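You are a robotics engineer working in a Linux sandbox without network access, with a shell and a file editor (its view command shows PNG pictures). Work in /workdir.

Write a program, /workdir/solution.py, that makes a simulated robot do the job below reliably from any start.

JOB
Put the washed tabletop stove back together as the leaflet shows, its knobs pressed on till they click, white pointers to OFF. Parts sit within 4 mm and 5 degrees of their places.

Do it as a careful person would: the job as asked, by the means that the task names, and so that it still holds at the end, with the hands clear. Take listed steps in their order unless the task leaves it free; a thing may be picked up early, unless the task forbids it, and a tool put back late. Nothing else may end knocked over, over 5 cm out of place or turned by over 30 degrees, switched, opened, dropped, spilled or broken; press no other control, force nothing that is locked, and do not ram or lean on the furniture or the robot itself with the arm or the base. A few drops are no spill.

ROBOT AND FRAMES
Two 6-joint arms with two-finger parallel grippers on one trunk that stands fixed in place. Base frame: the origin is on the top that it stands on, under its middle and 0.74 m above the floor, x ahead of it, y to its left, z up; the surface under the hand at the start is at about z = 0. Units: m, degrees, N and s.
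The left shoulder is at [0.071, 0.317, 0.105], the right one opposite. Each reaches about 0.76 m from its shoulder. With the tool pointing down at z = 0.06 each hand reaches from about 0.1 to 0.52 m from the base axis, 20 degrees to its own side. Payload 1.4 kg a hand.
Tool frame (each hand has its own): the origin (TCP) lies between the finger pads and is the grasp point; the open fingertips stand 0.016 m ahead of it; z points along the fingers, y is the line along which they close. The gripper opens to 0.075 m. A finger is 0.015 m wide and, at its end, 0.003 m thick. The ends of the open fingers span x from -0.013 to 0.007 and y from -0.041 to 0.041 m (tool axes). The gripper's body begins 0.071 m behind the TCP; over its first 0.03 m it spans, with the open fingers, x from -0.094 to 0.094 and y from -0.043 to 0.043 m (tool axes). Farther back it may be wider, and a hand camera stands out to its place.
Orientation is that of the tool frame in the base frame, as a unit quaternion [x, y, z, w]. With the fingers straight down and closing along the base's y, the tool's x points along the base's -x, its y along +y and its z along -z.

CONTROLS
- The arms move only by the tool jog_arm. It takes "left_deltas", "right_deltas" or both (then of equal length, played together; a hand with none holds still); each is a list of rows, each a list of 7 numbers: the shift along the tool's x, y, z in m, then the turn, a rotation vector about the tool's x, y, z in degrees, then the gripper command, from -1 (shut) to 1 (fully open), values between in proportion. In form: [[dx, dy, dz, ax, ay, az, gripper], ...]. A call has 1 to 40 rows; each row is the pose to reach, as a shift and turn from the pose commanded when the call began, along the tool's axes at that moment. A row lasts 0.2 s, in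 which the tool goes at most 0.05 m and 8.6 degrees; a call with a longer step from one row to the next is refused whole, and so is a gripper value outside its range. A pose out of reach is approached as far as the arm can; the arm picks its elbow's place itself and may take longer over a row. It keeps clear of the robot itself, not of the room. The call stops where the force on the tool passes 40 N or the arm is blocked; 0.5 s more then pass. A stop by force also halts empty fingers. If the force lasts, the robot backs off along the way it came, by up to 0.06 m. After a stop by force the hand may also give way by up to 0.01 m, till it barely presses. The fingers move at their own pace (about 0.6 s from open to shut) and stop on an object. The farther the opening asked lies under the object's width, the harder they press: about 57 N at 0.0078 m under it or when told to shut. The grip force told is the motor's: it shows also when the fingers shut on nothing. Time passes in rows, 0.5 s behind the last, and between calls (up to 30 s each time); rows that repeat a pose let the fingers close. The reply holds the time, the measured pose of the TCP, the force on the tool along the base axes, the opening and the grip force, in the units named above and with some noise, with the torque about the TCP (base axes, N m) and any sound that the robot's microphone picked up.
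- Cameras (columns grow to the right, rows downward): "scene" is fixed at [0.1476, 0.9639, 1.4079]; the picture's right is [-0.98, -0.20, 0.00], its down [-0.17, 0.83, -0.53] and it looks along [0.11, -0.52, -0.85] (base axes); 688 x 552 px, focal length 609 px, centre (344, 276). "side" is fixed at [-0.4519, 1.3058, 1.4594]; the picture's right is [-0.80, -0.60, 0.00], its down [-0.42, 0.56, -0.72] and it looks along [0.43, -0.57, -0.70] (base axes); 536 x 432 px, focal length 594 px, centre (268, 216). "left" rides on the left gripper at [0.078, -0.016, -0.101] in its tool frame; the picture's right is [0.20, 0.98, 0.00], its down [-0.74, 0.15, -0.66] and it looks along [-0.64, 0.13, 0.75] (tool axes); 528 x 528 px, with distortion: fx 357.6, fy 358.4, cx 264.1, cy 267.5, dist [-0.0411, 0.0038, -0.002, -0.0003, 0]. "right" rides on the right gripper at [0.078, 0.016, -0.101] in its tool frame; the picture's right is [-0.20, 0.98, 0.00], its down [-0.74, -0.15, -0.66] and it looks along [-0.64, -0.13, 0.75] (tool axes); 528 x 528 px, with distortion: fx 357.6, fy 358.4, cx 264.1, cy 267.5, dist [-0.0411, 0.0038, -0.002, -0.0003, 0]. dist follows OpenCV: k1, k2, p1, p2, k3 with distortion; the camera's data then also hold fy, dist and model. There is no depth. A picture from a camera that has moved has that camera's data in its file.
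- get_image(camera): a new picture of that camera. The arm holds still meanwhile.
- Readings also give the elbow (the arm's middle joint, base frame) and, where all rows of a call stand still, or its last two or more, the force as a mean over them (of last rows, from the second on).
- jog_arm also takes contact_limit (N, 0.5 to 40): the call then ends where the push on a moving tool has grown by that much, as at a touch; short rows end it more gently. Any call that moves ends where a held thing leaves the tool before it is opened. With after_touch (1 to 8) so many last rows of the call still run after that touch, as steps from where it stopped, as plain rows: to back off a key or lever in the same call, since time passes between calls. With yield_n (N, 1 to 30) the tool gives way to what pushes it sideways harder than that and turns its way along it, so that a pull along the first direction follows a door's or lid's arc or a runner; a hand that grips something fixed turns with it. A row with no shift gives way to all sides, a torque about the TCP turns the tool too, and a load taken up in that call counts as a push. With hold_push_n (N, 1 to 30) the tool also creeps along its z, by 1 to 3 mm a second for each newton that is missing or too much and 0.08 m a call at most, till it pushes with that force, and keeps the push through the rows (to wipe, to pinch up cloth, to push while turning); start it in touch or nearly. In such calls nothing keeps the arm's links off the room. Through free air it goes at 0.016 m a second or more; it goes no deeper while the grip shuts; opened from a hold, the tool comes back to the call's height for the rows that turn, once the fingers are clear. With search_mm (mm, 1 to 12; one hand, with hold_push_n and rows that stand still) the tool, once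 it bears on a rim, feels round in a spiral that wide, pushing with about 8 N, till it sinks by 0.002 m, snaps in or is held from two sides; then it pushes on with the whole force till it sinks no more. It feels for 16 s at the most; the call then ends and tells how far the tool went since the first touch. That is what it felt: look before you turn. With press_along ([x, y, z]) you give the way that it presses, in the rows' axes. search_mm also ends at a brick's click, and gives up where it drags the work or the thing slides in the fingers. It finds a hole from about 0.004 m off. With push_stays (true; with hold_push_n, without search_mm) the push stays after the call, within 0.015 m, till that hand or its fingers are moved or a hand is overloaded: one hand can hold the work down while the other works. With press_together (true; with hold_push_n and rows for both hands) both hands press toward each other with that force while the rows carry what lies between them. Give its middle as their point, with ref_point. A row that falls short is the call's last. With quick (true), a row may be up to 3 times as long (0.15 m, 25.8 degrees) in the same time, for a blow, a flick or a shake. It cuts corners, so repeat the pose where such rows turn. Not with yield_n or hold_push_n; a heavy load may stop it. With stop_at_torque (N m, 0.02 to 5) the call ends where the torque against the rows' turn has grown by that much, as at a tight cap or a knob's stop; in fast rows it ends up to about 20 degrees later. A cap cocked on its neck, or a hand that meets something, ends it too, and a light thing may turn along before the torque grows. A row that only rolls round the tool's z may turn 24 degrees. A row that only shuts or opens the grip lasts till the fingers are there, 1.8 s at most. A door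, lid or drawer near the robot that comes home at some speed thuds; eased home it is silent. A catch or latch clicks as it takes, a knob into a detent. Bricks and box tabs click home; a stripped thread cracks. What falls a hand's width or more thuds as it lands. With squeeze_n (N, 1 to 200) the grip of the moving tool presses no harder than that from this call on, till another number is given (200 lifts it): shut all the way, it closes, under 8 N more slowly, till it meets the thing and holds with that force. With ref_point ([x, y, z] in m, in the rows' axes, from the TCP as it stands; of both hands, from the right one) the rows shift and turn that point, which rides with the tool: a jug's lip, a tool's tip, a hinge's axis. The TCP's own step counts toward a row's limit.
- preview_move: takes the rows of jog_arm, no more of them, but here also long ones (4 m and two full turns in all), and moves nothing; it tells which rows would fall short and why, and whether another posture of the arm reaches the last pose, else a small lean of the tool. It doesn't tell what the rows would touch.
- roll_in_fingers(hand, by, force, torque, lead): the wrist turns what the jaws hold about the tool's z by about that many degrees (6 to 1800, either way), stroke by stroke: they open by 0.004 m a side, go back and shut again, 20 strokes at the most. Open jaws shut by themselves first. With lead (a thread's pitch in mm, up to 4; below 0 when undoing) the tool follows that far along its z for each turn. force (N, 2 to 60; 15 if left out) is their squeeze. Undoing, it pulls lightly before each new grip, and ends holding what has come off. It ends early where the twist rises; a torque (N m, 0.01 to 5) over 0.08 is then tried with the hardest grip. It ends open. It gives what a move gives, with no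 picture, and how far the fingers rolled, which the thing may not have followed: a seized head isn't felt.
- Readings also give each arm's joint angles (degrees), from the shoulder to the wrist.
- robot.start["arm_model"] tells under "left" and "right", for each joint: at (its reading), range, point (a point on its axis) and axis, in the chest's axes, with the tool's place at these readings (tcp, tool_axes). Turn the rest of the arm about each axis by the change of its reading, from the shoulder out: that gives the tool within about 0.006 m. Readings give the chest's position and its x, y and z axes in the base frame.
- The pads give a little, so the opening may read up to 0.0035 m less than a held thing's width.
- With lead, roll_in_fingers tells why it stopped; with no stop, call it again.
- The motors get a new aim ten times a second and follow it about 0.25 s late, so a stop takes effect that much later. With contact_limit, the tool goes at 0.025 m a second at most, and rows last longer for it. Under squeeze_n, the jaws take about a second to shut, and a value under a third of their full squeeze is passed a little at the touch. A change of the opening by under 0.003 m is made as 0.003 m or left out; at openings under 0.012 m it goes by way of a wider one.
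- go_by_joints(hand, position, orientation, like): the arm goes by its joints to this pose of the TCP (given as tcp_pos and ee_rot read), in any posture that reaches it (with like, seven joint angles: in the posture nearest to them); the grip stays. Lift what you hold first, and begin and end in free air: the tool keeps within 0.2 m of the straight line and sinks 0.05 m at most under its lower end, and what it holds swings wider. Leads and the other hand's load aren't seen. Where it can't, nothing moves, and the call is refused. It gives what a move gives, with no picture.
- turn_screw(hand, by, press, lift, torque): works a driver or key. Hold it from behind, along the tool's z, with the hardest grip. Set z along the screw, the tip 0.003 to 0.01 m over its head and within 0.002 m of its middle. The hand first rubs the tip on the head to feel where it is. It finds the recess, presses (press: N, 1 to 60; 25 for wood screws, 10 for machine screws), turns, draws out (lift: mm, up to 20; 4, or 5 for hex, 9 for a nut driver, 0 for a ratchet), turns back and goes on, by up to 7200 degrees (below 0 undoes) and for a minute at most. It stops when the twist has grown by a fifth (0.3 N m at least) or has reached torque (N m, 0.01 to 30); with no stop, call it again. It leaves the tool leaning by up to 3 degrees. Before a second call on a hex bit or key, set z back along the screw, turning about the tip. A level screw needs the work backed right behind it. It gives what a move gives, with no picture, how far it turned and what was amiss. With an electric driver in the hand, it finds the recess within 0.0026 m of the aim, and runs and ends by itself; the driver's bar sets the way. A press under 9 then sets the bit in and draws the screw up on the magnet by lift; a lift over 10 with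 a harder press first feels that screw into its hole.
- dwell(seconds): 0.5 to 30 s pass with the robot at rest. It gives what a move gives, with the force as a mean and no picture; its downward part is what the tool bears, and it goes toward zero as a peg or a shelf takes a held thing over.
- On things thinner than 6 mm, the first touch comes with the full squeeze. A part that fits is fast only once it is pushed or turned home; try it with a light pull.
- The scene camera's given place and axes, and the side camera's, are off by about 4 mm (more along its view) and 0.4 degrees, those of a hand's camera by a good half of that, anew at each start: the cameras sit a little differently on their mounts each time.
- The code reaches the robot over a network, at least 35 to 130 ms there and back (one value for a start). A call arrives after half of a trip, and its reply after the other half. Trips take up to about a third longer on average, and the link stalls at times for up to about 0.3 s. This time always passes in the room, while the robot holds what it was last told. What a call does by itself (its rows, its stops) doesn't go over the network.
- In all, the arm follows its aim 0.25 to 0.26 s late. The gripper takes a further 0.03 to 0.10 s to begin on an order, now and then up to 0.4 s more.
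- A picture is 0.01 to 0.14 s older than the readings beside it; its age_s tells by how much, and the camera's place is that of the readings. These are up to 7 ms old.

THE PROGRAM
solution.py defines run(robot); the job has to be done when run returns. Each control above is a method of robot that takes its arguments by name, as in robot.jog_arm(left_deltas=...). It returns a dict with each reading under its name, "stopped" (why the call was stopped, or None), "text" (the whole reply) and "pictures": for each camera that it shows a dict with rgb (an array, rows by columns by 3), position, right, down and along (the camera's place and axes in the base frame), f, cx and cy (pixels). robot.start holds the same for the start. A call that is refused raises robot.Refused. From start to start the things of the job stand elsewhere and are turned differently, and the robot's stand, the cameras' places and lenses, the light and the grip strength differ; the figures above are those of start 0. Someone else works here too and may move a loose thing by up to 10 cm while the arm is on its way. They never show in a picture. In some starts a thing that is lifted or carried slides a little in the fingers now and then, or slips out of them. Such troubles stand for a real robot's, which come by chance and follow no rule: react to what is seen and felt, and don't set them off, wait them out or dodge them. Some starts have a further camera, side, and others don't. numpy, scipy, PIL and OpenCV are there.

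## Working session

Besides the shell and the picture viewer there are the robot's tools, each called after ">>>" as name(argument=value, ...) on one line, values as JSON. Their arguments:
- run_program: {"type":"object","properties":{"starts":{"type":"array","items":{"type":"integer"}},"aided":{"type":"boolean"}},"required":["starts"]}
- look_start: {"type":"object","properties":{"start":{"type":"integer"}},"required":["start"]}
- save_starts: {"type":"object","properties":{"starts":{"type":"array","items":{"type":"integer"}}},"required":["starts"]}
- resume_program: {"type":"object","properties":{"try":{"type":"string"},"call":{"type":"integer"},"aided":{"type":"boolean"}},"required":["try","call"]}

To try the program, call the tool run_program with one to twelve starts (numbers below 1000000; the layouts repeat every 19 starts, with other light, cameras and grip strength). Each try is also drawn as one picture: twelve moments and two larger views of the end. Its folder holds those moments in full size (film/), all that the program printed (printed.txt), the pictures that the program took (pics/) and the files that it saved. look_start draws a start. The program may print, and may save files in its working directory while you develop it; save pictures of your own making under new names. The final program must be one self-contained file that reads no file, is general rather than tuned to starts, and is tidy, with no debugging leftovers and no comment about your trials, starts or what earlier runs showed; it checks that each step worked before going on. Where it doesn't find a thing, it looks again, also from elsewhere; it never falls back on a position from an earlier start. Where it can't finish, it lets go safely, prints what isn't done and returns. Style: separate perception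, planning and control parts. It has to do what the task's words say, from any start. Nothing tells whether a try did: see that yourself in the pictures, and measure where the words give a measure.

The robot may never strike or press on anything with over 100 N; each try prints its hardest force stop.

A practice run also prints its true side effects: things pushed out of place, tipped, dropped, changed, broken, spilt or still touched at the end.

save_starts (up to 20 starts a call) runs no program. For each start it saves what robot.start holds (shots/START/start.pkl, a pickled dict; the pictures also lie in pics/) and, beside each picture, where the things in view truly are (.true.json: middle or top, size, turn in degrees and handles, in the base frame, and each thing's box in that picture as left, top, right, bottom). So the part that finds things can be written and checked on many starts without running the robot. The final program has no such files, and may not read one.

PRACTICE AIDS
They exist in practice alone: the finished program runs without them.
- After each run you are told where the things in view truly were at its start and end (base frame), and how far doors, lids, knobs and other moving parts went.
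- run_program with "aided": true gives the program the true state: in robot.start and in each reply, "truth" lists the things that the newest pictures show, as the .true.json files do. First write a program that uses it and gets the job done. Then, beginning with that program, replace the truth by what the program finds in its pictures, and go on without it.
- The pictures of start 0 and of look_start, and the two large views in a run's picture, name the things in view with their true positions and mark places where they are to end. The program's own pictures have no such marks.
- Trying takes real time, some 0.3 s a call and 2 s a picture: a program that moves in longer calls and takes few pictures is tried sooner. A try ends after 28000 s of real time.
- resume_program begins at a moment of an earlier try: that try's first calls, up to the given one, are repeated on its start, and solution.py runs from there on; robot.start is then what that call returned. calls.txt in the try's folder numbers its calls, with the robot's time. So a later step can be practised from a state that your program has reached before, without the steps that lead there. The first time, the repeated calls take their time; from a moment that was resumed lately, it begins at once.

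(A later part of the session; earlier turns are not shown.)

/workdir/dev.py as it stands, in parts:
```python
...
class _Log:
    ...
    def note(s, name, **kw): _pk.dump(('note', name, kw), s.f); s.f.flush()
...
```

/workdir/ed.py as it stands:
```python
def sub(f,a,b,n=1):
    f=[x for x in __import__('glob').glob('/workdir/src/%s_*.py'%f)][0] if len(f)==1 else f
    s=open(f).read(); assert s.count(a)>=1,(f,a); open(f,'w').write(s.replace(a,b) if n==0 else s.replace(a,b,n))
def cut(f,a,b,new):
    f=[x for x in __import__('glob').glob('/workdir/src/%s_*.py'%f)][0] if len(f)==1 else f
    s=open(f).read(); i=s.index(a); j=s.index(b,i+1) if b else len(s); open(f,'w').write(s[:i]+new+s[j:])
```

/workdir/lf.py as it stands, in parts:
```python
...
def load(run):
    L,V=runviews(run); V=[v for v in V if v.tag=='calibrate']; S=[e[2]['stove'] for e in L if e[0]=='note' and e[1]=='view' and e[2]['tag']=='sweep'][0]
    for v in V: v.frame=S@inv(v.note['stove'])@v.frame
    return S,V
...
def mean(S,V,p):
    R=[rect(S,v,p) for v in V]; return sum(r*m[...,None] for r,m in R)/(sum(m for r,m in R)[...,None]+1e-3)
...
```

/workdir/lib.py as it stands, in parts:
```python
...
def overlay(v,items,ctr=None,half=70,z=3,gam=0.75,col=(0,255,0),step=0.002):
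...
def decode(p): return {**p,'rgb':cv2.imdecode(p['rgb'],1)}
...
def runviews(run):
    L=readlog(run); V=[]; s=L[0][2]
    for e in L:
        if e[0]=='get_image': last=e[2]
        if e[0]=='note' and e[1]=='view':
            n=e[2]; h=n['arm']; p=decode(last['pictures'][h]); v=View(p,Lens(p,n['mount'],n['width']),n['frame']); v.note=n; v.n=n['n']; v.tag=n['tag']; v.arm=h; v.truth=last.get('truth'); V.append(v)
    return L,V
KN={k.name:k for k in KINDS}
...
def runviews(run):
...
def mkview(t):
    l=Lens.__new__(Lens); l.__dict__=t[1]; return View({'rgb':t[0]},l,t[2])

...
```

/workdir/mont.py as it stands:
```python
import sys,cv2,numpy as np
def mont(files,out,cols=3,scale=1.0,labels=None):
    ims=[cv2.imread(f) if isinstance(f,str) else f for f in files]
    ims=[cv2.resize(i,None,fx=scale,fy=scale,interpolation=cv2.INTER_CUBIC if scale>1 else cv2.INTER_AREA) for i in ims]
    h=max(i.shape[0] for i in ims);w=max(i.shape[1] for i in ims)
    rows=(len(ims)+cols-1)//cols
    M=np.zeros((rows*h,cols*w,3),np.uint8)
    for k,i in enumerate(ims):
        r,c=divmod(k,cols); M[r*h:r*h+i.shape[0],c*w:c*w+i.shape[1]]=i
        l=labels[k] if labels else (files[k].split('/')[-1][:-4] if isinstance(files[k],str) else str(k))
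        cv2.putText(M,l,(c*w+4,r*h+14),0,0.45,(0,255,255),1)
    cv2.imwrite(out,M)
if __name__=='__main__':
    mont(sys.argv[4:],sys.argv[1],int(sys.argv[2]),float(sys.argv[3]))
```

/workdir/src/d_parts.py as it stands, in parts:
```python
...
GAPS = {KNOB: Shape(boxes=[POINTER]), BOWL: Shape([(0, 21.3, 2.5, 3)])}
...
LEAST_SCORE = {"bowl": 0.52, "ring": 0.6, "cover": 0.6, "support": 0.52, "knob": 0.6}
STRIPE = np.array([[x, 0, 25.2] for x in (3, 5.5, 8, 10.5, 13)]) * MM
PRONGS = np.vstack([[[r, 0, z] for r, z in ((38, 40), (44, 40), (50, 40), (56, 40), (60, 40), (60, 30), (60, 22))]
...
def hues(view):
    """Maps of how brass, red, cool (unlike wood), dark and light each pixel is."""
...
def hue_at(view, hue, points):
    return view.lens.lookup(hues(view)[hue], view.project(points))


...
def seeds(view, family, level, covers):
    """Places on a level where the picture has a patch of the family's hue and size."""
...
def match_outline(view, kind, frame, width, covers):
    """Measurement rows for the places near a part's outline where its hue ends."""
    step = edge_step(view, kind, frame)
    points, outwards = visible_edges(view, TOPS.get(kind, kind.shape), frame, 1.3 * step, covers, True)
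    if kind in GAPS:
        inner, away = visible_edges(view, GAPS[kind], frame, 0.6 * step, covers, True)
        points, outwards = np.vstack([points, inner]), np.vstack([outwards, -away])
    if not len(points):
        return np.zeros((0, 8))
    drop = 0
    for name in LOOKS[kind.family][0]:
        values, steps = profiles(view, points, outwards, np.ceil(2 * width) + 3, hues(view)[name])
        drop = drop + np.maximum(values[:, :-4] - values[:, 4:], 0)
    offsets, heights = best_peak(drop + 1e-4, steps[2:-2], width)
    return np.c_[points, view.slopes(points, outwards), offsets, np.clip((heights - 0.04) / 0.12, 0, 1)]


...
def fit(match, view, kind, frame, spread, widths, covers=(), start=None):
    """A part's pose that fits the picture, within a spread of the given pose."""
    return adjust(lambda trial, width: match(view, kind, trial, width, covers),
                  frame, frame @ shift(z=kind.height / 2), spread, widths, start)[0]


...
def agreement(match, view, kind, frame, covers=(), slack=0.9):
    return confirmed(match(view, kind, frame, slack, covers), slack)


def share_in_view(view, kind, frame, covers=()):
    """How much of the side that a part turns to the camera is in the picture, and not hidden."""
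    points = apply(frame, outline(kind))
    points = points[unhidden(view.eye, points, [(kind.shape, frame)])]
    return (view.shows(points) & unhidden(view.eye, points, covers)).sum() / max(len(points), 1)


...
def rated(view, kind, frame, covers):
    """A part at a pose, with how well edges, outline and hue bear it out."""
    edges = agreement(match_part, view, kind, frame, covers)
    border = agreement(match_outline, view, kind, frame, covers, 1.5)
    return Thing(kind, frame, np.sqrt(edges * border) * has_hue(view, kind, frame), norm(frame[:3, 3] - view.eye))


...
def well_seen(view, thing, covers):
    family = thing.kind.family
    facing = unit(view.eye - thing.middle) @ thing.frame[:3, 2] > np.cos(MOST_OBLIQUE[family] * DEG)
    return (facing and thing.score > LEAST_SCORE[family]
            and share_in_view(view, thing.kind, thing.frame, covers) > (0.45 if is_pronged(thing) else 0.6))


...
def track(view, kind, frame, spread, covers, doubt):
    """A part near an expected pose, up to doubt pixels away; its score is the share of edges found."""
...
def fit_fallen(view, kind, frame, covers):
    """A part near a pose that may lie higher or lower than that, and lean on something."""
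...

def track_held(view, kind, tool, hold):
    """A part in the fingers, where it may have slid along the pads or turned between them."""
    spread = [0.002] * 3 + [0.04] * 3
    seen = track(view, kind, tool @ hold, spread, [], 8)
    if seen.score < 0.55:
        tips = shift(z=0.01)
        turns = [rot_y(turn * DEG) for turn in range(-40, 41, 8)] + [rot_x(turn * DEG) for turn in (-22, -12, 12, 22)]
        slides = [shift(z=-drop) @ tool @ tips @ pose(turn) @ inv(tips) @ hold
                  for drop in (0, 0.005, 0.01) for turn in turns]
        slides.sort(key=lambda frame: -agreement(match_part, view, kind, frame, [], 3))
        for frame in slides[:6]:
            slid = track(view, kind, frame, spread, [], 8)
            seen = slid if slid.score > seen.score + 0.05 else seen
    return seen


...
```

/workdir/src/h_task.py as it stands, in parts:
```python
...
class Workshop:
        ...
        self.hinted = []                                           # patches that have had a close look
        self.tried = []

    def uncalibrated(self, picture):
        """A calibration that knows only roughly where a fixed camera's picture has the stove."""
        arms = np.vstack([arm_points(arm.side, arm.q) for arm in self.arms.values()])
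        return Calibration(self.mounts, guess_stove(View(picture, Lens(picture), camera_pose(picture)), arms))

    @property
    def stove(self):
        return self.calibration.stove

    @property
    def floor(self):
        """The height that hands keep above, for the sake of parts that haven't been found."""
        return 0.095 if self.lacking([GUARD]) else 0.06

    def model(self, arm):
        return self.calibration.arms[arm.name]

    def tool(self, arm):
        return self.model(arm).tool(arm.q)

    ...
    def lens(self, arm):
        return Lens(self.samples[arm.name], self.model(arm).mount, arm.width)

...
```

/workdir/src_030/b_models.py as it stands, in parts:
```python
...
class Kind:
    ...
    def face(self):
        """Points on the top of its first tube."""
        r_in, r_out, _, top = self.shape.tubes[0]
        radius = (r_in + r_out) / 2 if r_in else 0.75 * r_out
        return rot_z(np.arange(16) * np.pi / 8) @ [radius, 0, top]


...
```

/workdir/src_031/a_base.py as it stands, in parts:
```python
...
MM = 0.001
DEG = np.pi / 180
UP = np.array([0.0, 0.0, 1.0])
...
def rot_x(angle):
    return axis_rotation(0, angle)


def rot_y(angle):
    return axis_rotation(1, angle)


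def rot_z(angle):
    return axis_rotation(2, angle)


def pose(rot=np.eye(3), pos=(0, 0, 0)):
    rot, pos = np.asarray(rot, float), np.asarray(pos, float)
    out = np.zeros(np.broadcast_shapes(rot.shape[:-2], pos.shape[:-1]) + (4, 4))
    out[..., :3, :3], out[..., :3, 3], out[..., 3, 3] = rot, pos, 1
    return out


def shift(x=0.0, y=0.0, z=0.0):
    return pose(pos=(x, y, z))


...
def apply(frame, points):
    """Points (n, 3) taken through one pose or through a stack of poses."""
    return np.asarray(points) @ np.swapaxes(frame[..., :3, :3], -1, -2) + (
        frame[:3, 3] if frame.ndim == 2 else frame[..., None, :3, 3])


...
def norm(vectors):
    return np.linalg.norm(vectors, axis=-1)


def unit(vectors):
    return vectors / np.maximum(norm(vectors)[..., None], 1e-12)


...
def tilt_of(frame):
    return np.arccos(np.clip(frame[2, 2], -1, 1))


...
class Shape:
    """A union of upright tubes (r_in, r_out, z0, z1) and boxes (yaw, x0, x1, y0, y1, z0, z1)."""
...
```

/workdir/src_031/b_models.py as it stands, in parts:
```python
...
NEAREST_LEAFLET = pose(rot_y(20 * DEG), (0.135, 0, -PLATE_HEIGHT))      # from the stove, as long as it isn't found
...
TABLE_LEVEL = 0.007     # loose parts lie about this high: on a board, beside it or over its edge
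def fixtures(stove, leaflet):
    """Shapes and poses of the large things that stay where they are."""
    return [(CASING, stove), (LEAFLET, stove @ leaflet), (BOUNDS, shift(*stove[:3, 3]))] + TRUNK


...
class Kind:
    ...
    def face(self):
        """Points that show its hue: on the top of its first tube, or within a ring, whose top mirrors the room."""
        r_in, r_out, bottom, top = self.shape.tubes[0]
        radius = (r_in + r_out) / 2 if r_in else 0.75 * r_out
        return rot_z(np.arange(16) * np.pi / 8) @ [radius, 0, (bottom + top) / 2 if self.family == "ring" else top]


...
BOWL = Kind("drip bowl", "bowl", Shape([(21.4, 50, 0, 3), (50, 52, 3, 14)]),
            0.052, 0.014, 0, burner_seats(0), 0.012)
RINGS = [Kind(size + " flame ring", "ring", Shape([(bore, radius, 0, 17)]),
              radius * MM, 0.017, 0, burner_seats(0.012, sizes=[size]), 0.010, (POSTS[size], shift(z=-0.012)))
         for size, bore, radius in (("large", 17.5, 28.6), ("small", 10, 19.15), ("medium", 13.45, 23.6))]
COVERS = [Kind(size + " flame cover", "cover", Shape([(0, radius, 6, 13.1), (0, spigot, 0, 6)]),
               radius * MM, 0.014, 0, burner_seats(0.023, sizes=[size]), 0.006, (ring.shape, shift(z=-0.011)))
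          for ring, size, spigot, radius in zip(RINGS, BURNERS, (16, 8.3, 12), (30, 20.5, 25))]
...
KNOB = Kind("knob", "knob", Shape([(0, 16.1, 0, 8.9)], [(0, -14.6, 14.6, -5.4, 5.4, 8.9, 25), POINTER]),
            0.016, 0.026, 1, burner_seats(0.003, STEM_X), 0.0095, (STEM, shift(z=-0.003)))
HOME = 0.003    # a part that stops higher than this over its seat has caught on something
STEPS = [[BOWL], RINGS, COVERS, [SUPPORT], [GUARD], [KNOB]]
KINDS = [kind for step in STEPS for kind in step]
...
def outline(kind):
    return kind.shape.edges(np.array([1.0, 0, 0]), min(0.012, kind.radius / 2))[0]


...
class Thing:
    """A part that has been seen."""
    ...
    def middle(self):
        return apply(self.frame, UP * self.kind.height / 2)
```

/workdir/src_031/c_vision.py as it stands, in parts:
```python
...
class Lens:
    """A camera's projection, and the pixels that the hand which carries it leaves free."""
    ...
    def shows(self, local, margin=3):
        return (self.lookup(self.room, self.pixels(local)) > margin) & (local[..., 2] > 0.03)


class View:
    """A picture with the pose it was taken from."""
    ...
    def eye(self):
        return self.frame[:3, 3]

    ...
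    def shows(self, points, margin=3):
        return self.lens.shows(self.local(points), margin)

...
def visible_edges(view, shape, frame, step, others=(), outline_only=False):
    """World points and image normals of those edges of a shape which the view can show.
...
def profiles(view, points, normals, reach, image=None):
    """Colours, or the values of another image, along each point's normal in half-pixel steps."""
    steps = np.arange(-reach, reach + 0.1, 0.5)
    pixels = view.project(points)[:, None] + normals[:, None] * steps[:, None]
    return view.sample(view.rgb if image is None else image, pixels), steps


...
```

View /workdir/v/a.png

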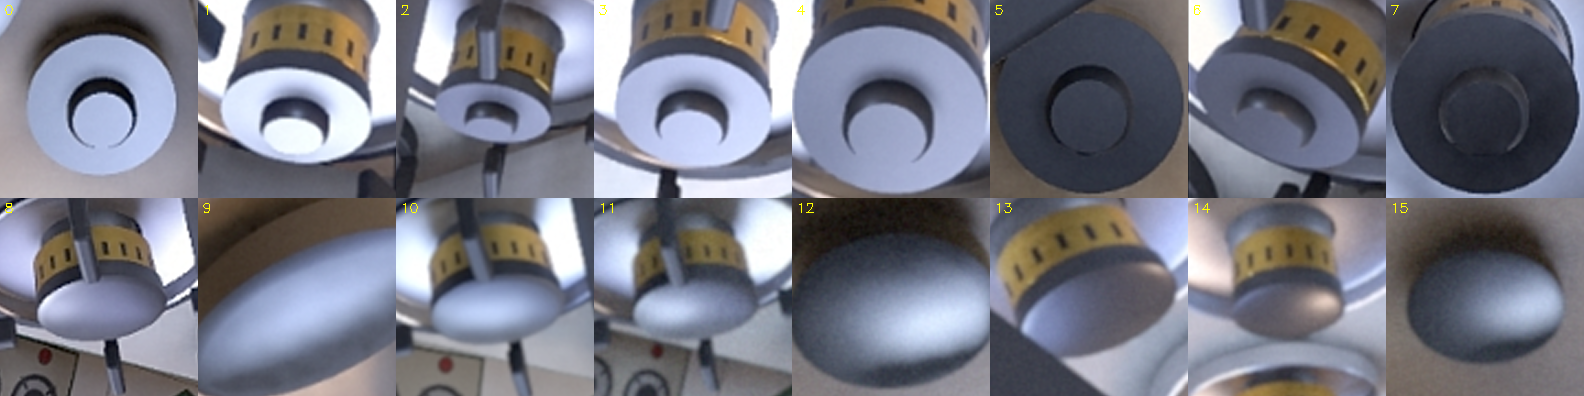

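```bash
cd /workdir; export OMP_NUM_THREADS=1; rm -rf src_032; cp -r src src_032; cat > e1.py <<'E'
from ed import *
sub('b','''    @property
    def face(self):''','''    @property
    def waist(self):
        """The middle of its first tube."""
        return UP * self.shape.tubes[0, 2:].mean()

    @property
    def face(self):''')
sub('b','''        r_in, r_out, bottom, top = self.shape.tubes[0]
        radius = (r_in + r_out) / 2 if r_in else 0.75 * r_out
        return rot_z(np.arange(16) * np.pi / 8) @ [radius, 0, (bottom + top) / 2 if self.family == "ring" else top]
''','''        r_in, r_out, _, top = self.shape.tubes[0]
        radius = (r_in + r_out) / 2 if r_in else 0.75 * r_out
        return rot_z(np.arange(16) * np.pi / 8) @ [radius, 0, self.waist[2] if self.family == "ring" else top]
''')
sub('b','''        return apply(self.frame, UP * self.kind.height / 2)
''','''        return apply(self.frame, UP * self.kind.height / 2)

    @property
    def toppled(self):
        """Whether it lies on its side or upside down."""
        return tilt_of(self.frame) > 60 * DEG
''')
sub('d','''STRIPE = np''','''# The ways in which a part that has toppled comes to rest.
STANCES = {"ring": [rot_x(90 * DEG)], "knob": [rot_y(95 * DEG), rot_x(124 * DEG), rot_x(180 * DEG)]}
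STRIPE = np''')
sub('d','''    return (facing and thing.score''','''    return ((facing or thing.toppled) and thing.score''')
sub('d','''def track_held(''','''def fit_toppled(view, kind, middle, level, covers):
    """A ring or knob that has toppled onto a level, and is seen in line with a point."""
    starts, ray = [], middle - view.eye
    for stance, heading in itertools.product(STANCES[kind.family], np.arange(0, 360, 15) * DEG):
        frame = pose(rot_z(heading) @ stance) @ shift(z=-kind.height / 2)
        height = level - apply(frame, outline(kind))[:, 2].min()
        starts.append(shift(*view.eye + ray * (height - view.eye[2]) / ray[2]) @ frame)
    spread = [0.008] * 3 + [0.15] * 3
    trials = [fit(match_outline, view, kind, start, spread, (8, 4), covers) for start in starts]
    trials.sort(key=lambda frame: -agreement(match_part, view, kind, frame, covers, 2))
    fits = [track(view, kind, frame, spread, covers, 5) for frame in trials[:6]]
    return max((rated(view, kind, thing.frame, covers) for thing in fits), key=lambda thing: thing.score)


def slot_contrast(view, kind, frame):
    """How clearly a ring's wall shows slots where a pose has them."""
    outwards = rot_z(np.arange(0, 360, 2) * DEG)[:, :, 0]
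    points = apply(frame, outwards * kind.radius + 0.0115 * UP)
    shown = ((unit(view.eye - points) * (outwards @ frame[:3, :3].T)).sum(1) > 0.25) & view.shows(points, 1)
    dark = hue_at(view, "dark", points)
    return abs(dark - (np.roll(dark, 3) + np.roll(dark, -3)) / 2)[shown].sum() / (shown.sum() + 10)


def spigot_contrast(view, kind, frame):
    """How clearly the picture shows a cover's spigot where a pose has it."""
    edges = visible_edges(view, Shape(kind.shape.tubes[1] / MM), frame, 0.0015, [(kind.shape, frame)])
    if len(edges[0]) < 10:
        return 0.0
    dark, _ = profiles(view, *edges, 2.5, hues(view)["dark"])
    return np.median(abs(dark[:, 4:] - dark[:, :-4]).max(1))


def as_it_lies(view, thing, level, covers):
    """A part that was fitted as if it were upright, or the same one toppled if that explains the picture better."""
    kind = thing.kind
    if kind.family in STANCES:
        lying = fit_toppled(view, kind, thing.middle, level, covers)
        if lying.toppled and lying.score > rated(view, kind, thing.frame, covers).score + 0.05:
            thing = lying
    over = thing.frame @ shift(*2 * kind.waist) @ pose(rot_x(np.pi))
    if kind in RINGS:
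        upside_down = slot_contrast(view, kind, over) > 1.3 * slot_contrast(view, kind, thing.frame) + 0.01
    else:
        upside_down = kind in COVERS and spigot_contrast(view, kind, over) > 0.1
    return dataclasses.replace(thing, frame=over) if upside_down else thing


def track_held(''')
E
python3 e1.py; cat > t.py <<'E'
from lib import *
D=pickle.load(open('ud.pkl','rb')); A=[]
for run,n,k,f,up,vt in D:
    kind=KN[k]
    if kind in RINGS:
        v=mkview(vt); a=track(v,kind,f,[0.003]*3+[0.1]*3,[],5); o=a.frame@shift(*2*kind.waist)@pose(rot_x(np.pi))
        A.append((slot_contrast(v,kind,a.frame),slot_contrast(v,kind,o),np.arccos(unit(v.eye-a.middle)[2])/DEG,a.range))
A=np.array(A); m=A[:,0]-1.3*A[:,1]-0.01; print(len(A),(m>0).mean(),'false flips',(A[:,1]>1.3*A[:,0]+0.01).sum()); print((A*[100,100,1,1])[np.argsort(m)[:12]])
ims=[]
for run,kn,n0 in (('032_start525','knob',692),('032_start526','medium flame ring',280),('032_start530','knob',887)):
    L,V=runviews(run); kind=KN[kn]; c=0
    for v in V:
        if v.n<=n0 or v.tag!='look_at' or c>=6: continue
        st=v.note['stove']; covers=fixtures(st,NEAREST_LEAFLET)[:1]
        for p in seeds(v,kind.family,TABLE_LEVEL,covers)[:2]:
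            if norm(p-v.eye)>0.3 or abs(p[1]-st[1,3])<0.24 or norm(p[:2]-{'5':[0.16,0.45],'6':[0.497,0.373],'0':[0.118,0.438]}[run[-1]])>(0.1 if run[-1]=='5' else 0.045): continue
            t0=time.time(); up=fit_fallen(v,kind,shift(*p),covers); t1=time.time(); ly=as_it_lies(v,Thing(kind,shift(*p)),TABLE_LEVEL,covers); c+=1
            print(run,v.n,'up %.2f rated %.2f tilt %.0f'%(up.score,rated(v,kind,up.frame,covers).score,tilt_of(up.frame)/DEG),'| toppled %.2f tilt %.0f'%(ly.score,tilt_of(ly.frame)/DEG),ly.middle*1e3,ly.frame[:3,2],'%.1f %.1f s'%(t1-t0,time.time()-t1),flush=True)
            ims.append(overlay(v,[(kind.shape,ly.frame)],ly.middle,half=55,z=2))
mont(ims,'v/a.png',7)
E
time python3 t.py
```

```text
149 0.9530201342281879 false flips 0
[[ 0.    0.   10.01  0.19]
 [ 0.    0.   10.13  0.2 ]
 [ 0.    0.   10.24  0.18]
 [ 0.    0.    9.65  0.19]
 [ 0.    0.   33.53  0.19]
 [ 0.    0.   17.45  0.2 ]
 [ 0.    0.    6.31  0.19]
 [ 5.56  1.84 26.64  0.18]
 [ 7.88  2.87 25.43  0.17]
 [11.19  3.16 36.01  0.25]
 [ 9.53  1.65 28.26  0.22]
 [10.81  2.28 52.26  0.32]]
032_start525 699 up 0.49 rated 0.33 tilt 27 | toppled 0.63 tilt 90 [ 77.17 491.63  17.32] [ 0.75 -0.66  0.01] 0.3 0.5 s
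032_start525 843 up 0.47 rated 0.43 tilt 7 | toppled 0.61 tilt 91 [ 76.53 491.05  18.24] [ 0.73 -0.68 -0.01] 0.3 0.5 sbash: 14984 Killed                     python3 t.py

real	5m53.037s
user	0m13.585s
sys	2m34.505s
```

View /workdir/v/a.png

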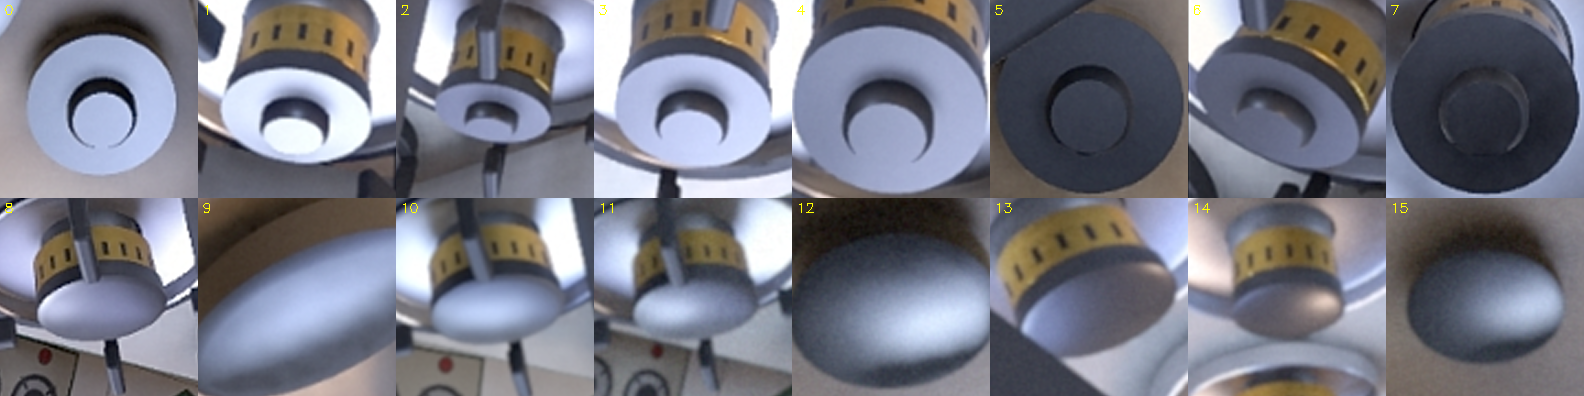

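```bash
cd /workdir; export OMP_NUM_THREADS=1; cat > x1.py <<'E'
from lib import *
run,kn,n0,x,y,r=sys.argv[1:]; n0=int(n0); P=np.array([float(x),float(y),0.016]); out=[]
with open(f'runs/{run}/log.pk','rb') as f:
    while len(out)<10:
        try: e=pickle.load(f)
        except Exception: break
        if e[0]=='get_image': last=e[2]
        if e[0]=='note' and e[1]=='view' and e[2]['n']>n0:
            n=e[2]; F=n['frame']
            if norm(F[:3,3]-P)>0.33 or any(norm(o[3][2][:3,3]-F[:3,3])<0.02 for o in out): continue
            p=decode(last['pictures'][n['arm']]); v=View(p,Lens(p,n['mount'],n['width']),F)
            if v.shows(P,25): out.append((run,n['n'],kn,(p['rgb'],v.lens.__dict__,F),P,n['stove']))
pickle.dump(out,open(f'top_{run[-3:]}.pkl','wb')); print(run,[o[1] for o in out])
E
python3 x1.py 032_start525 knob 692 0.077 0.491 0; python3 x1.py 032_start526 "medium flame ring" 280 0.497 0.373 0; python3 x1.py 032_start530 knob 887 0.118 0.438 0
cat > t.py <<'E'
from lib import *
ims=[]
for f in ('525','526','530'):
  for run,n,kn,vt,P,st in pickle.load(open(f'top_{f}.pkl','rb'))[:7]:
        v=mkview(vt); kind=KN[kn]; covers=fixtures(st,NEAREST_LEAFLET)[:1]
        S=[p for p in seeds(v,kind.family,TABLE_LEVEL,covers)[:4] if norm((p-P)[:2])<0.05]
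        if not S: print(run,n,'no seed'); ims.append(overlay(v,[],P,half=55,z=2))
        for p in S:
            t0=time.time(); up=fit_fallen(v,kind,shift(*p),covers); t1=time.time(); ly=as_it_lies(v,Thing(kind,shift(*p)),TABLE_LEVEL,covers)
            print(len(ims),run,n,'up %.2f rated %.2f tilt %.0f'%(up.score,rated(v,kind,up.frame,covers).score,tilt_of(up.frame)/DEG),'| toppled %.2f tilt %.0f'%(ly.score,tilt_of(ly.frame)/DEG),(ly.middle*1e3).round(),ly.frame[:3,2],'%.1f %.1f s'%(t1-t0,time.time()-t1),flush=True)
            ims.append(overlay(v,[(kind.shape,ly.frame)],ly.middle,half=55,z=2))
mont(ims,'v/a.png',8)
E
time timeout 200 python3 t.py
```

```text
032_start525 [699, 703, 707, 732, 758, 786, 839, 843, 946, 1083]
032_start526 [285, 289, 291, 293, 303, 305, 307, 313, 343, 373]
032_start530 [892, 894, 904, 939, 943, 947, 965, 991, 1001, 1049]
0 032_start525 699 up 0.49 rated 0.33 tilt 27 | toppled 0.63 tilt 90 [ 77. 492.  17.] [ 0.75 -0.66  0.01] 0.4 0.7 s
1 032_start525 703 up 0.43 rated 0.39 tilt 4 | toppled 0.61 tilt 92 [ 77. 492.  17.] [ 0.76 -0.65 -0.03] 0.4 0.7 s
2 032_start525 707 up 0.48 rated 0.35 tilt 1 | toppled 0.59 tilt 90 [ 76. 492.  16.] [ 0.75 -0.66 -0.01] 0.4 0.8 s
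3 032_start525 732 up 0.48 rated 0.33 tilt 26 | toppled 0.60 tilt 90 [ 76. 492.  16.] [ 0.75 -0.66  0.  ] 0.5 0.8 s
4 032_start525 758 up 0.39 rated 0.28 tilt 2 | toppled 0.58 tilt 90 [ 76. 492.  16.] [ 0.76 -0.65  0.01] 0.4 0.7 s
5 032_start525 786 up 0.52 rated 0.36 tilt 24 | toppled 0.52 tilt 171 [ 71. 495.  10.] [-0.05 -0.15 -0.99] 0.4 0.7 s
6 032_start525 839 up 0.57 rated 0.45 tilt 27 | toppled 0.63 tilt 169 [ 71. 496.  10.] [ 0.03 -0.18 -0.98] 0.4 0.7 s
7 032_start526 285 up 0.58 rated 0.45 tilt 33 | toppled 0.73 tilt 90 [501. 372.  23.] [ 0.38  0.93 -0.01] 0.3 0.3 s
8 032_start526 289 up 0.00 rated 0.00 tilt 20 | toppled 0.76 tilt 90 [501. 372.  21.] [ 0.38  0.93 -0.01] 0.3 0.3 s
9 032_start526 289 up 0.00 rated 0.00 tilt 18 | toppled 0.76 tilt 90 [501. 372.  21.] [ 0.38  0.93 -0.01] 0.3 0.3 s
10 032_start526 291 up 0.00 rated 0.00 tilt 29 | toppled 0.74 tilt 90 [501. 371.  22.] [ 0.38  0.93 -0.01] 0.3 0.3 s
11 032_start526 293 up 0.00 rated 0.00 tilt 21 | toppled 0.78 tilt 89 [499. 374.  21.] [0.38 0.93 0.02] 0.3 0.2 s
12 032_start526 303 up 0.42 rated 0.28 tilt 9 | toppled 0.62 tilt 91 [499. 372.  20.] [ 0.38  0.93 -0.01] 0.3 0.2 s
13 032_start526 305 up 0.47 rated 0.31 tilt 1 | toppled 0.71 tilt 91 [501. 371.  21.] [ 0.38  0.93 -0.01] 0.3 0.3 s
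14 032_start526 307 up 0.54 rated 0.36 tilt 3 | toppled 0.71 tilt 90 [501. 371.  23.] [ 0.38  0.93 -0.  ] 0.3 0.3 s
15 032_start530 892 up 0.59 rated 0.42 tilt 20 | toppled 0.47 tilt 140 [125. 411.  13.] [-0.01  0.64 -0.77] 0.4 0.7 s
16 032_start530 892 up 0.56 rated 0.36 tilt 7 | toppled 0.61 tilt 95 [117. 438.  21.] [-0.99 -0.13 -0.08] 0.4 0.7 s
17 032_start530 894 up 0.44 rated 0.26 tilt 9 | toppled 0.47 tilt 92 [117. 442.  15.] [-0.99 -0.13 -0.04] 0.4 0.7 s
18 032_start530 894 up 0.45 rated 0.30 tilt 5 | toppled 0.42 tilt 124 [127. 413.  12.] [ 0.18  0.81 -0.56] 0.4 0.6 s
19 032_start530 904 up 0.40 rated 0.31 tilt 10 | toppled 0.53 tilt 125 [126. 413.  12.] [ 0.17  0.8  -0.57] 0.4 0.6 s
20 032_start530 904 up 0.39 rated 0.32 tilt 27 | toppled 0.56 tilt 94 [116. 441.  16.] [-0.99 -0.12 -0.07] 0.4 0.6 s
21 032_start530 939 up 0.47 rated 0.32 tilt 34 | toppled 0.50 tilt 125 [125. 413.  13.] [ 0.17  0.81 -0.57] 0.4 0.6 s
22 032_start530 939 up 0.50 rated 0.35 tilt 4 | toppled 0.58 tilt 93 [114. 441.  17.] [-0.99 -0.12 -0.06] 0.3 0.5 s
23 032_start530 943 up 0.54 rated 0.32 tilt 31 | toppled 0.46 tilt 94 [117. 441.  19.] [-0.99 -0.11 -0.07] 0.3 0.6 s
24 032_start530 943 up 0.56 rated 0.42 tilt 30 | toppled 0.53 tilt 124 [130. 409.  16.] [ 0.65 -0.51 -0.56] 0.3 0.5 s
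25 032_start530 947 up 0.46 rated 0.32 tilt 8 | toppled 0.53 tilt 124 [126. 414.  12.] [ 0.17  0.81 -0.56] 0.4 0.6 s
26 032_start530 947 up 0.46 rated 0.26 tilt 27 | toppled 0.58 tilt 95 [116. 442.  16.] [-0.99 -0.11 -0.08] 0.3 0.6 s
27 032_start530 965 up 0.57 rated 0.39 tilt 25 | toppled 0.44 tilt 122 [127. 413.  13.] [ 0.21  0.82 -0.54] 0.4 0.6 s
28 032_start530 965 up 0.55 rated 0.36 tilt 6 | toppled 0.58 tilt 95 [117. 438.  20.] [-0.99 -0.12 -0.08] 0.4 0.6 s
real	0m27.511s
user	0m27.365s
sys	0m0.080s
```

View /workdir/v/a.png

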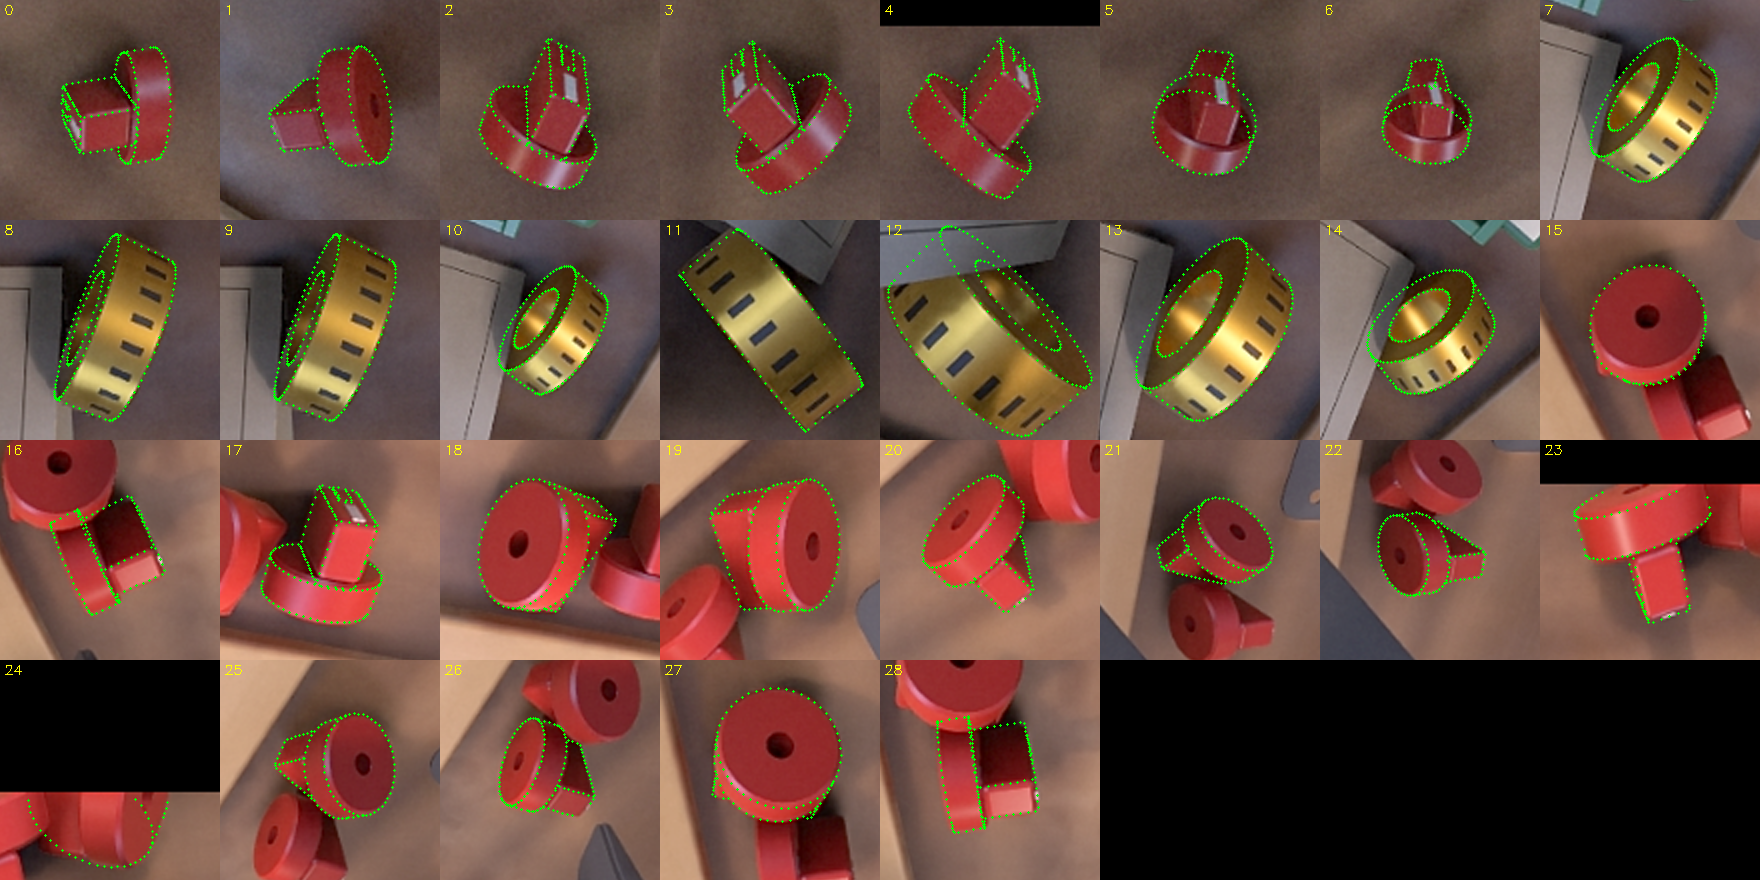

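```bash
cd /workdir; export OMP_NUM_THREADS=1; cat > e1.py <<'E'
from ed import *
sub('b','''        """Whether it lies on its side or upside down."""
        return tilt_of(self.frame) > 60 * DEG
''','''        return tilt_of(self.frame) > TOPPLED
''')
sub('b','''STEPS = [[BOWL]''','''TOPPLED = 60 * DEG      # a part that is tilted more than this lies on its side or upside down
STEPS = [[BOWL]''')
sub('d','''    if kind in GAPS:
''','''    if kind in GAPS and tilt_of(frame) < TOPPLED:
''')
sub('d','''"knob": [rot_y(95 * DEG), rot_x(124 * DEG), rot_x(180 * DEG)]}''','''
           "knob": [rot_y(93 * DEG), rot_y(-93 * DEG), rot_x(124 * DEG), rot_x(180 * DEG)]}''')
sub('d','''(90 * DEG)], \n''','''(90 * DEG)],\n''')
sub('d','''    return max((rated(view, kind, thing.frame, covers) for thing in fits), key=lambda thing: thing.score)


def slot''','''    return max((rated(view, kind, thing.frame, covers) for thing in fits), key=lambda thing: thing.score)


def slot''')
E
python3 e1.py; time timeout 200 python3 t.py | cut -c1-120; cat > t2.py <<'E'
from lib import *
import random
random.seed(0); A=[]
for run in sys.argv[1:]:
  S=[]
  with open(f'runs/{run}/log.pk','rb') as f:
    while True:
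        try: e=pickle.load(f)
        except Exception: break
        if e[0]=='get_image': last=e[2]
        if e[0]=='note' and e[1]=='view' and e[2]['tag']=='look_at': S.append((e[2],last['pictures'][e[2]['arm']]))
  for n,p in S:
    p=decode(p); v=View(p,Lens(p,n['mount'],n['width']),n['frame'])
    for k,f,s in n['things']:
        kind=KN[k]
        if kind.family in STANCES and s is None and norm(f[:3,3]-v.eye)<0.24 and share_in_view(v,kind,f)>0.9:
            up=track(v,kind,f,[0.004]*3+[0.1]*3,[],8); r=rated(v,kind,up.frame,[])
            if r.score>0.55:
                ly=fit_toppled(v,kind,up.middle,TABLE_LEVEL,[]); A.append((kind is KNOB,r.score,ly.score,tilt_of(ly.frame)/DEG,tilt_of(up.frame)/DEG))
A=np.array(A); print(len(A)); print(A[np.argsort(A[:,1]-A[:,2])[:8]]); print(A[:,2].max())
E
timeout 300 python3 t2.py 031_start512 031_start513 031_start514 031_start518 031_start519 031_start521 031_start522
```

```text
0 032_start525 699 up 0.49 rated 0.33 tilt 27 | toppled 0.72 tilt 90 [ 77. 491.  18.] [ 0.75 -0.66  0.  ] 0.4 0.6 s
1 032_start525 703 up 0.43 rated 0.39 tilt 4 | toppled 0.80 tilt 92 [ 77. 492.  17.] [ 0.76 -0.65 -0.03] 0.4 0.7 s
2 032_start525 707 up 0.48 rated 0.35 tilt 1 | toppled 0.75 tilt 90 [ 76. 492.  16.] [ 0.75 -0.66 -0.01] 0.4 0.7 s
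3 032_start525 732 up 0.48 rated 0.33 tilt 26 | toppled 0.74 tilt 90 [ 76. 492.  17.] [ 0.75 -0.67  0.  ] 0.4 0.7 s
4 032_start525 758 up 0.39 rated 0.28 tilt 2 | toppled 0.67 tilt 90 [ 76. 491.  17.] [ 0.76 -0.65  0.  ] 0.4 0.7 s
5 032_start525 786 up 0.52 rated 0.36 tilt 24 | toppled 0.78 tilt 91 [ 75. 492.  16.] [ 0.75 -0.66 -0.02] 0.4 0.7 s
6 032_start525 839 up 0.57 rated 0.45 tilt 27 | toppled 0.80 tilt 91 [ 76. 493.  16.] [ 0.75 -0.66 -0.02] 0.4 0.7 s
7 032_start526 285 up 0.58 rated 0.45 tilt 33 | toppled 0.73 tilt 90 [501. 372.  23.] [ 0.38  0.93 -0.01] 0.3 0.3 s
8 032_start526 289 up 0.00 rated 0.00 tilt 20 | toppled 0.76 tilt 90 [501. 372.  21.] [ 0.38  0.93 -0.01] 0.3 0.3 s
9 032_start526 289 up 0.00 rated 0.00 tilt 18 | toppled 0.76 tilt 90 [501. 372.  21.] [ 0.38  0.93 -0.01] 0.3 0.3 s
10 032_start526 291 up 0.00 rated 0.00 tilt 29 | toppled 0.74 tilt 90 [501. 371.  22.] [ 0.38  0.93 -0.01] 0.3 0.3 s
11 032_start526 293 up 0.00 rated 0.00 tilt 21 | toppled 0.78 tilt 89 [499. 374.  21.] [0.38 0.93 0.02] 0.3 0.3 s
12 032_start526 303 up 0.42 rated 0.28 tilt 9 | toppled 0.62 tilt 91 [499. 372.  20.] [ 0.38  0.93 -0.01] 0.3 0.3 s
13 032_start526 305 up 0.47 rated 0.31 tilt 1 | toppled 0.71 tilt 91 [501. 371.  21.] [ 0.38  0.93 -0.01] 0.3 0.3 s
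14 032_start526 307 up 0.54 rated 0.36 tilt 3 | toppled 0.71 tilt 90 [501. 371.  23.] [ 0.38  0.93 -0.  ] 0.3 0.3 s
15 032_start530 892 up 0.59 rated 0.42 tilt 20 | toppled 0.66 tilt 157 [126. 408.  11.] [ 0.09  0.38 -0.92] 0.4 0.7 s
16 032_start530 892 up 0.56 rated 0.36 tilt 7 | toppled 0.60 tilt 94 [117. 438.  20.] [-0.99 -0.15 -0.06] 0.4 0.6 s
17 032_start530 894 up 0.44 rated 0.26 tilt 9 | toppled 0.57 tilt 93 [117. 442.  16.] [-0.99 -0.12 -0.06] 0.4 0.7 s
18 032_start530 894 up 0.45 rated 0.30 tilt 5 | toppled 0.57 tilt 124 [127. 413.  12.] [ 0.18  0.81 -0.56] 0.4 0.7 s
19 032_start530 904 up 0.40 rated 0.31 tilt 10 | toppled 0.70 tilt 125 [126. 413.  12.] [ 0.17  0.81 -0.57] 0.4 0.7 s
20 032_start530 904 up 0.39 rated 0.32 tilt 27 | toppled 0.72 tilt 94 [116. 441.  17.] [-0.99 -0.12 -0.07] 0.4 0.7 s
21 032_start530 939 up 0.47 rated 0.32 tilt 34 | toppled 0.68 tilt 124 [125. 413.  13.] [ 0.17  0.81 -0.56] 0.4 0.7 s
22 032_start530 939 up 0.50 rated 0.35 tilt 4 | toppled 0.75 tilt 93 [114. 441.  16.] [-0.99 -0.12 -0.06] 0.4 0.6 s
23 032_start530 943 up 0.54 rated 0.32 tilt 31 | toppled 0.58 tilt 94 [117. 441.  19.] [-0.99 -0.11 -0.07] 0.4 0.7 s
24 032_start530 943 up 0.56 rated 0.42 tilt 30 | toppled 0.64 tilt 124 [128. 413.  16.] [ 0.19  0.81 -0.56] 0.4 0.6 s
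25 032_start530 947 up 0.46 rated 0.32 tilt 8 | toppled 0.70 tilt 124 [126. 414.  12.] [ 0.17  0.81 -0.56] 0.4 0.7 s
26 032_start530 947 up 0.46 rated 0.26 tilt 27 | toppled 0.76 tilt 95 [116. 442.  16.] [-0.99 -0.11 -0.08] 0.4 0.7 s
27 032_start530 965 up 0.57 rated 0.39 tilt 25 | toppled 0.60 tilt 122 [127. 413.  13.] [ 0.19  0.83 -0.53] 0.4 0.7 s
28 032_start530 965 up 0.55 rated 0.36 tilt 6 | toppled 0.57 tilt 94 [117. 438.  19.] [-0.99 -0.12 -0.08] 0.4 0.7 s
45
[[  1.     0.73   0.7  178.53   1.17]
 [  1.     0.83   0.78 179.08   0.42]
 [  1.     0.84   0.77 179.02   0.64]
 [  1.     0.76   0.69 133.22  27.33]
 [  1.     0.8    0.71 179.16   0.63]
 [  1.     0.84   0.73 178.46   1.09]
 [  1.     0.86   0.75 178.41   0.71]
 [  1.     0.85   0.74 178.53   1.36]]
0.7777003322429165
real	0m28.434s
user	0m28.306s
sys	0m0.065s
```

```bash
cd /workdir; ls; wc -l src/*; cat build.sh final.sh; cat ed.py
```

```text
__pycache__
build.sh
cal1.pkl
cal1.py
cal2.py
cal3.py
cal4.pkl
cal4.py
cal5.pkl
cal5.py
cal_004_start0.pkl
cal_004_start11.pkl
calls.py
det.py
det2.py
dev.py
dims.py
e1.py
ed.py
exp.py
extra_knobs.pkl
final.sh
g1.py
g10.py
g11.pkl
g11.py
g12.py
g2.py
g3.py
g4.py
g5.pkl
g5.py
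g6.pkl
g6.py
g7.py
g8.py
g9.py
gs.pkl
gs.py
gs_data.py
gv.py
k14.pkl
k14.py
k14b.py
k14c.py
kin.py
leaflets.pkl
lf.py
lf2.py
lf3.py
lf4.py
lib.py
lint.py
m0.py
m1.py
m2.pkl
m2.py
m3.py
meas.py
mont.py
o.py
o1.txt
o2.pkl
o2.py
o2.txt
o3.py
o4.pkl
o4.py
o5.pkl
o5.py
o6.py
only_guard.py
only_pick.py
pics
plan.py
probe.py
runs
shots
solution.py
src
src_016
src_018
src_020
src_026
src_029
src_030
src_031
src_032
st1.py
start0
stress.py
t.py
t2.py
tail1.py
tail2.py
tail3.py
tail4.py
top_525.pkl
top_526.pkl
top_530.pkl
tr.py
ud.pkl
v
vis.py
x1.py
   184 src/a_base.py
   273 src/b_models.py
   414 src/c_vision.py
   506 src/d_parts.py
   182 src/e_motion.py
   300 src/f_grasps.py
   179 src/g_control.py
   380 src/h_task.py
   488 src/i_job.py
  2906 total
#!/bin/bash
# build.sh [tail files]: solution.py from src, with optional dev tails
cd /workdir; cat src/[a-z]_*.py "$@" > solution.py; python3 -m py_compile solution.py && wc -l solution.py
#!/bin/bash
cd /workdir; cat src/[a-z]_*.py | grep -v '^ *print("   ' | grep -v '^ *print(" >"' > solution.py; python3 -m py_compile solution.py && wc -l solution.py && python3 lint.py
def sub(f,a,b,n=1):
    f=[x for x in __import__('glob').glob('/workdir/src/%s_*.py'%f)][0] if len(f)==1 else f
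    s=open(f).read(); assert s.count(a)>=1,(f,a); open(f,'w').write(s.replace(a,b) if n==0 else s.replace(a,b,n))
def cut(f,a,b,new):
    f=[x for x in __import__('glob').glob('/workdir/src/%s_*.py'%f)][0] if len(f)==1 else f
    s=open(f).read(); i=s.index(a); j=s.index(b,i+1) if b else len(s); open(f,'w').write(s[:i]+new+s[j:])
```

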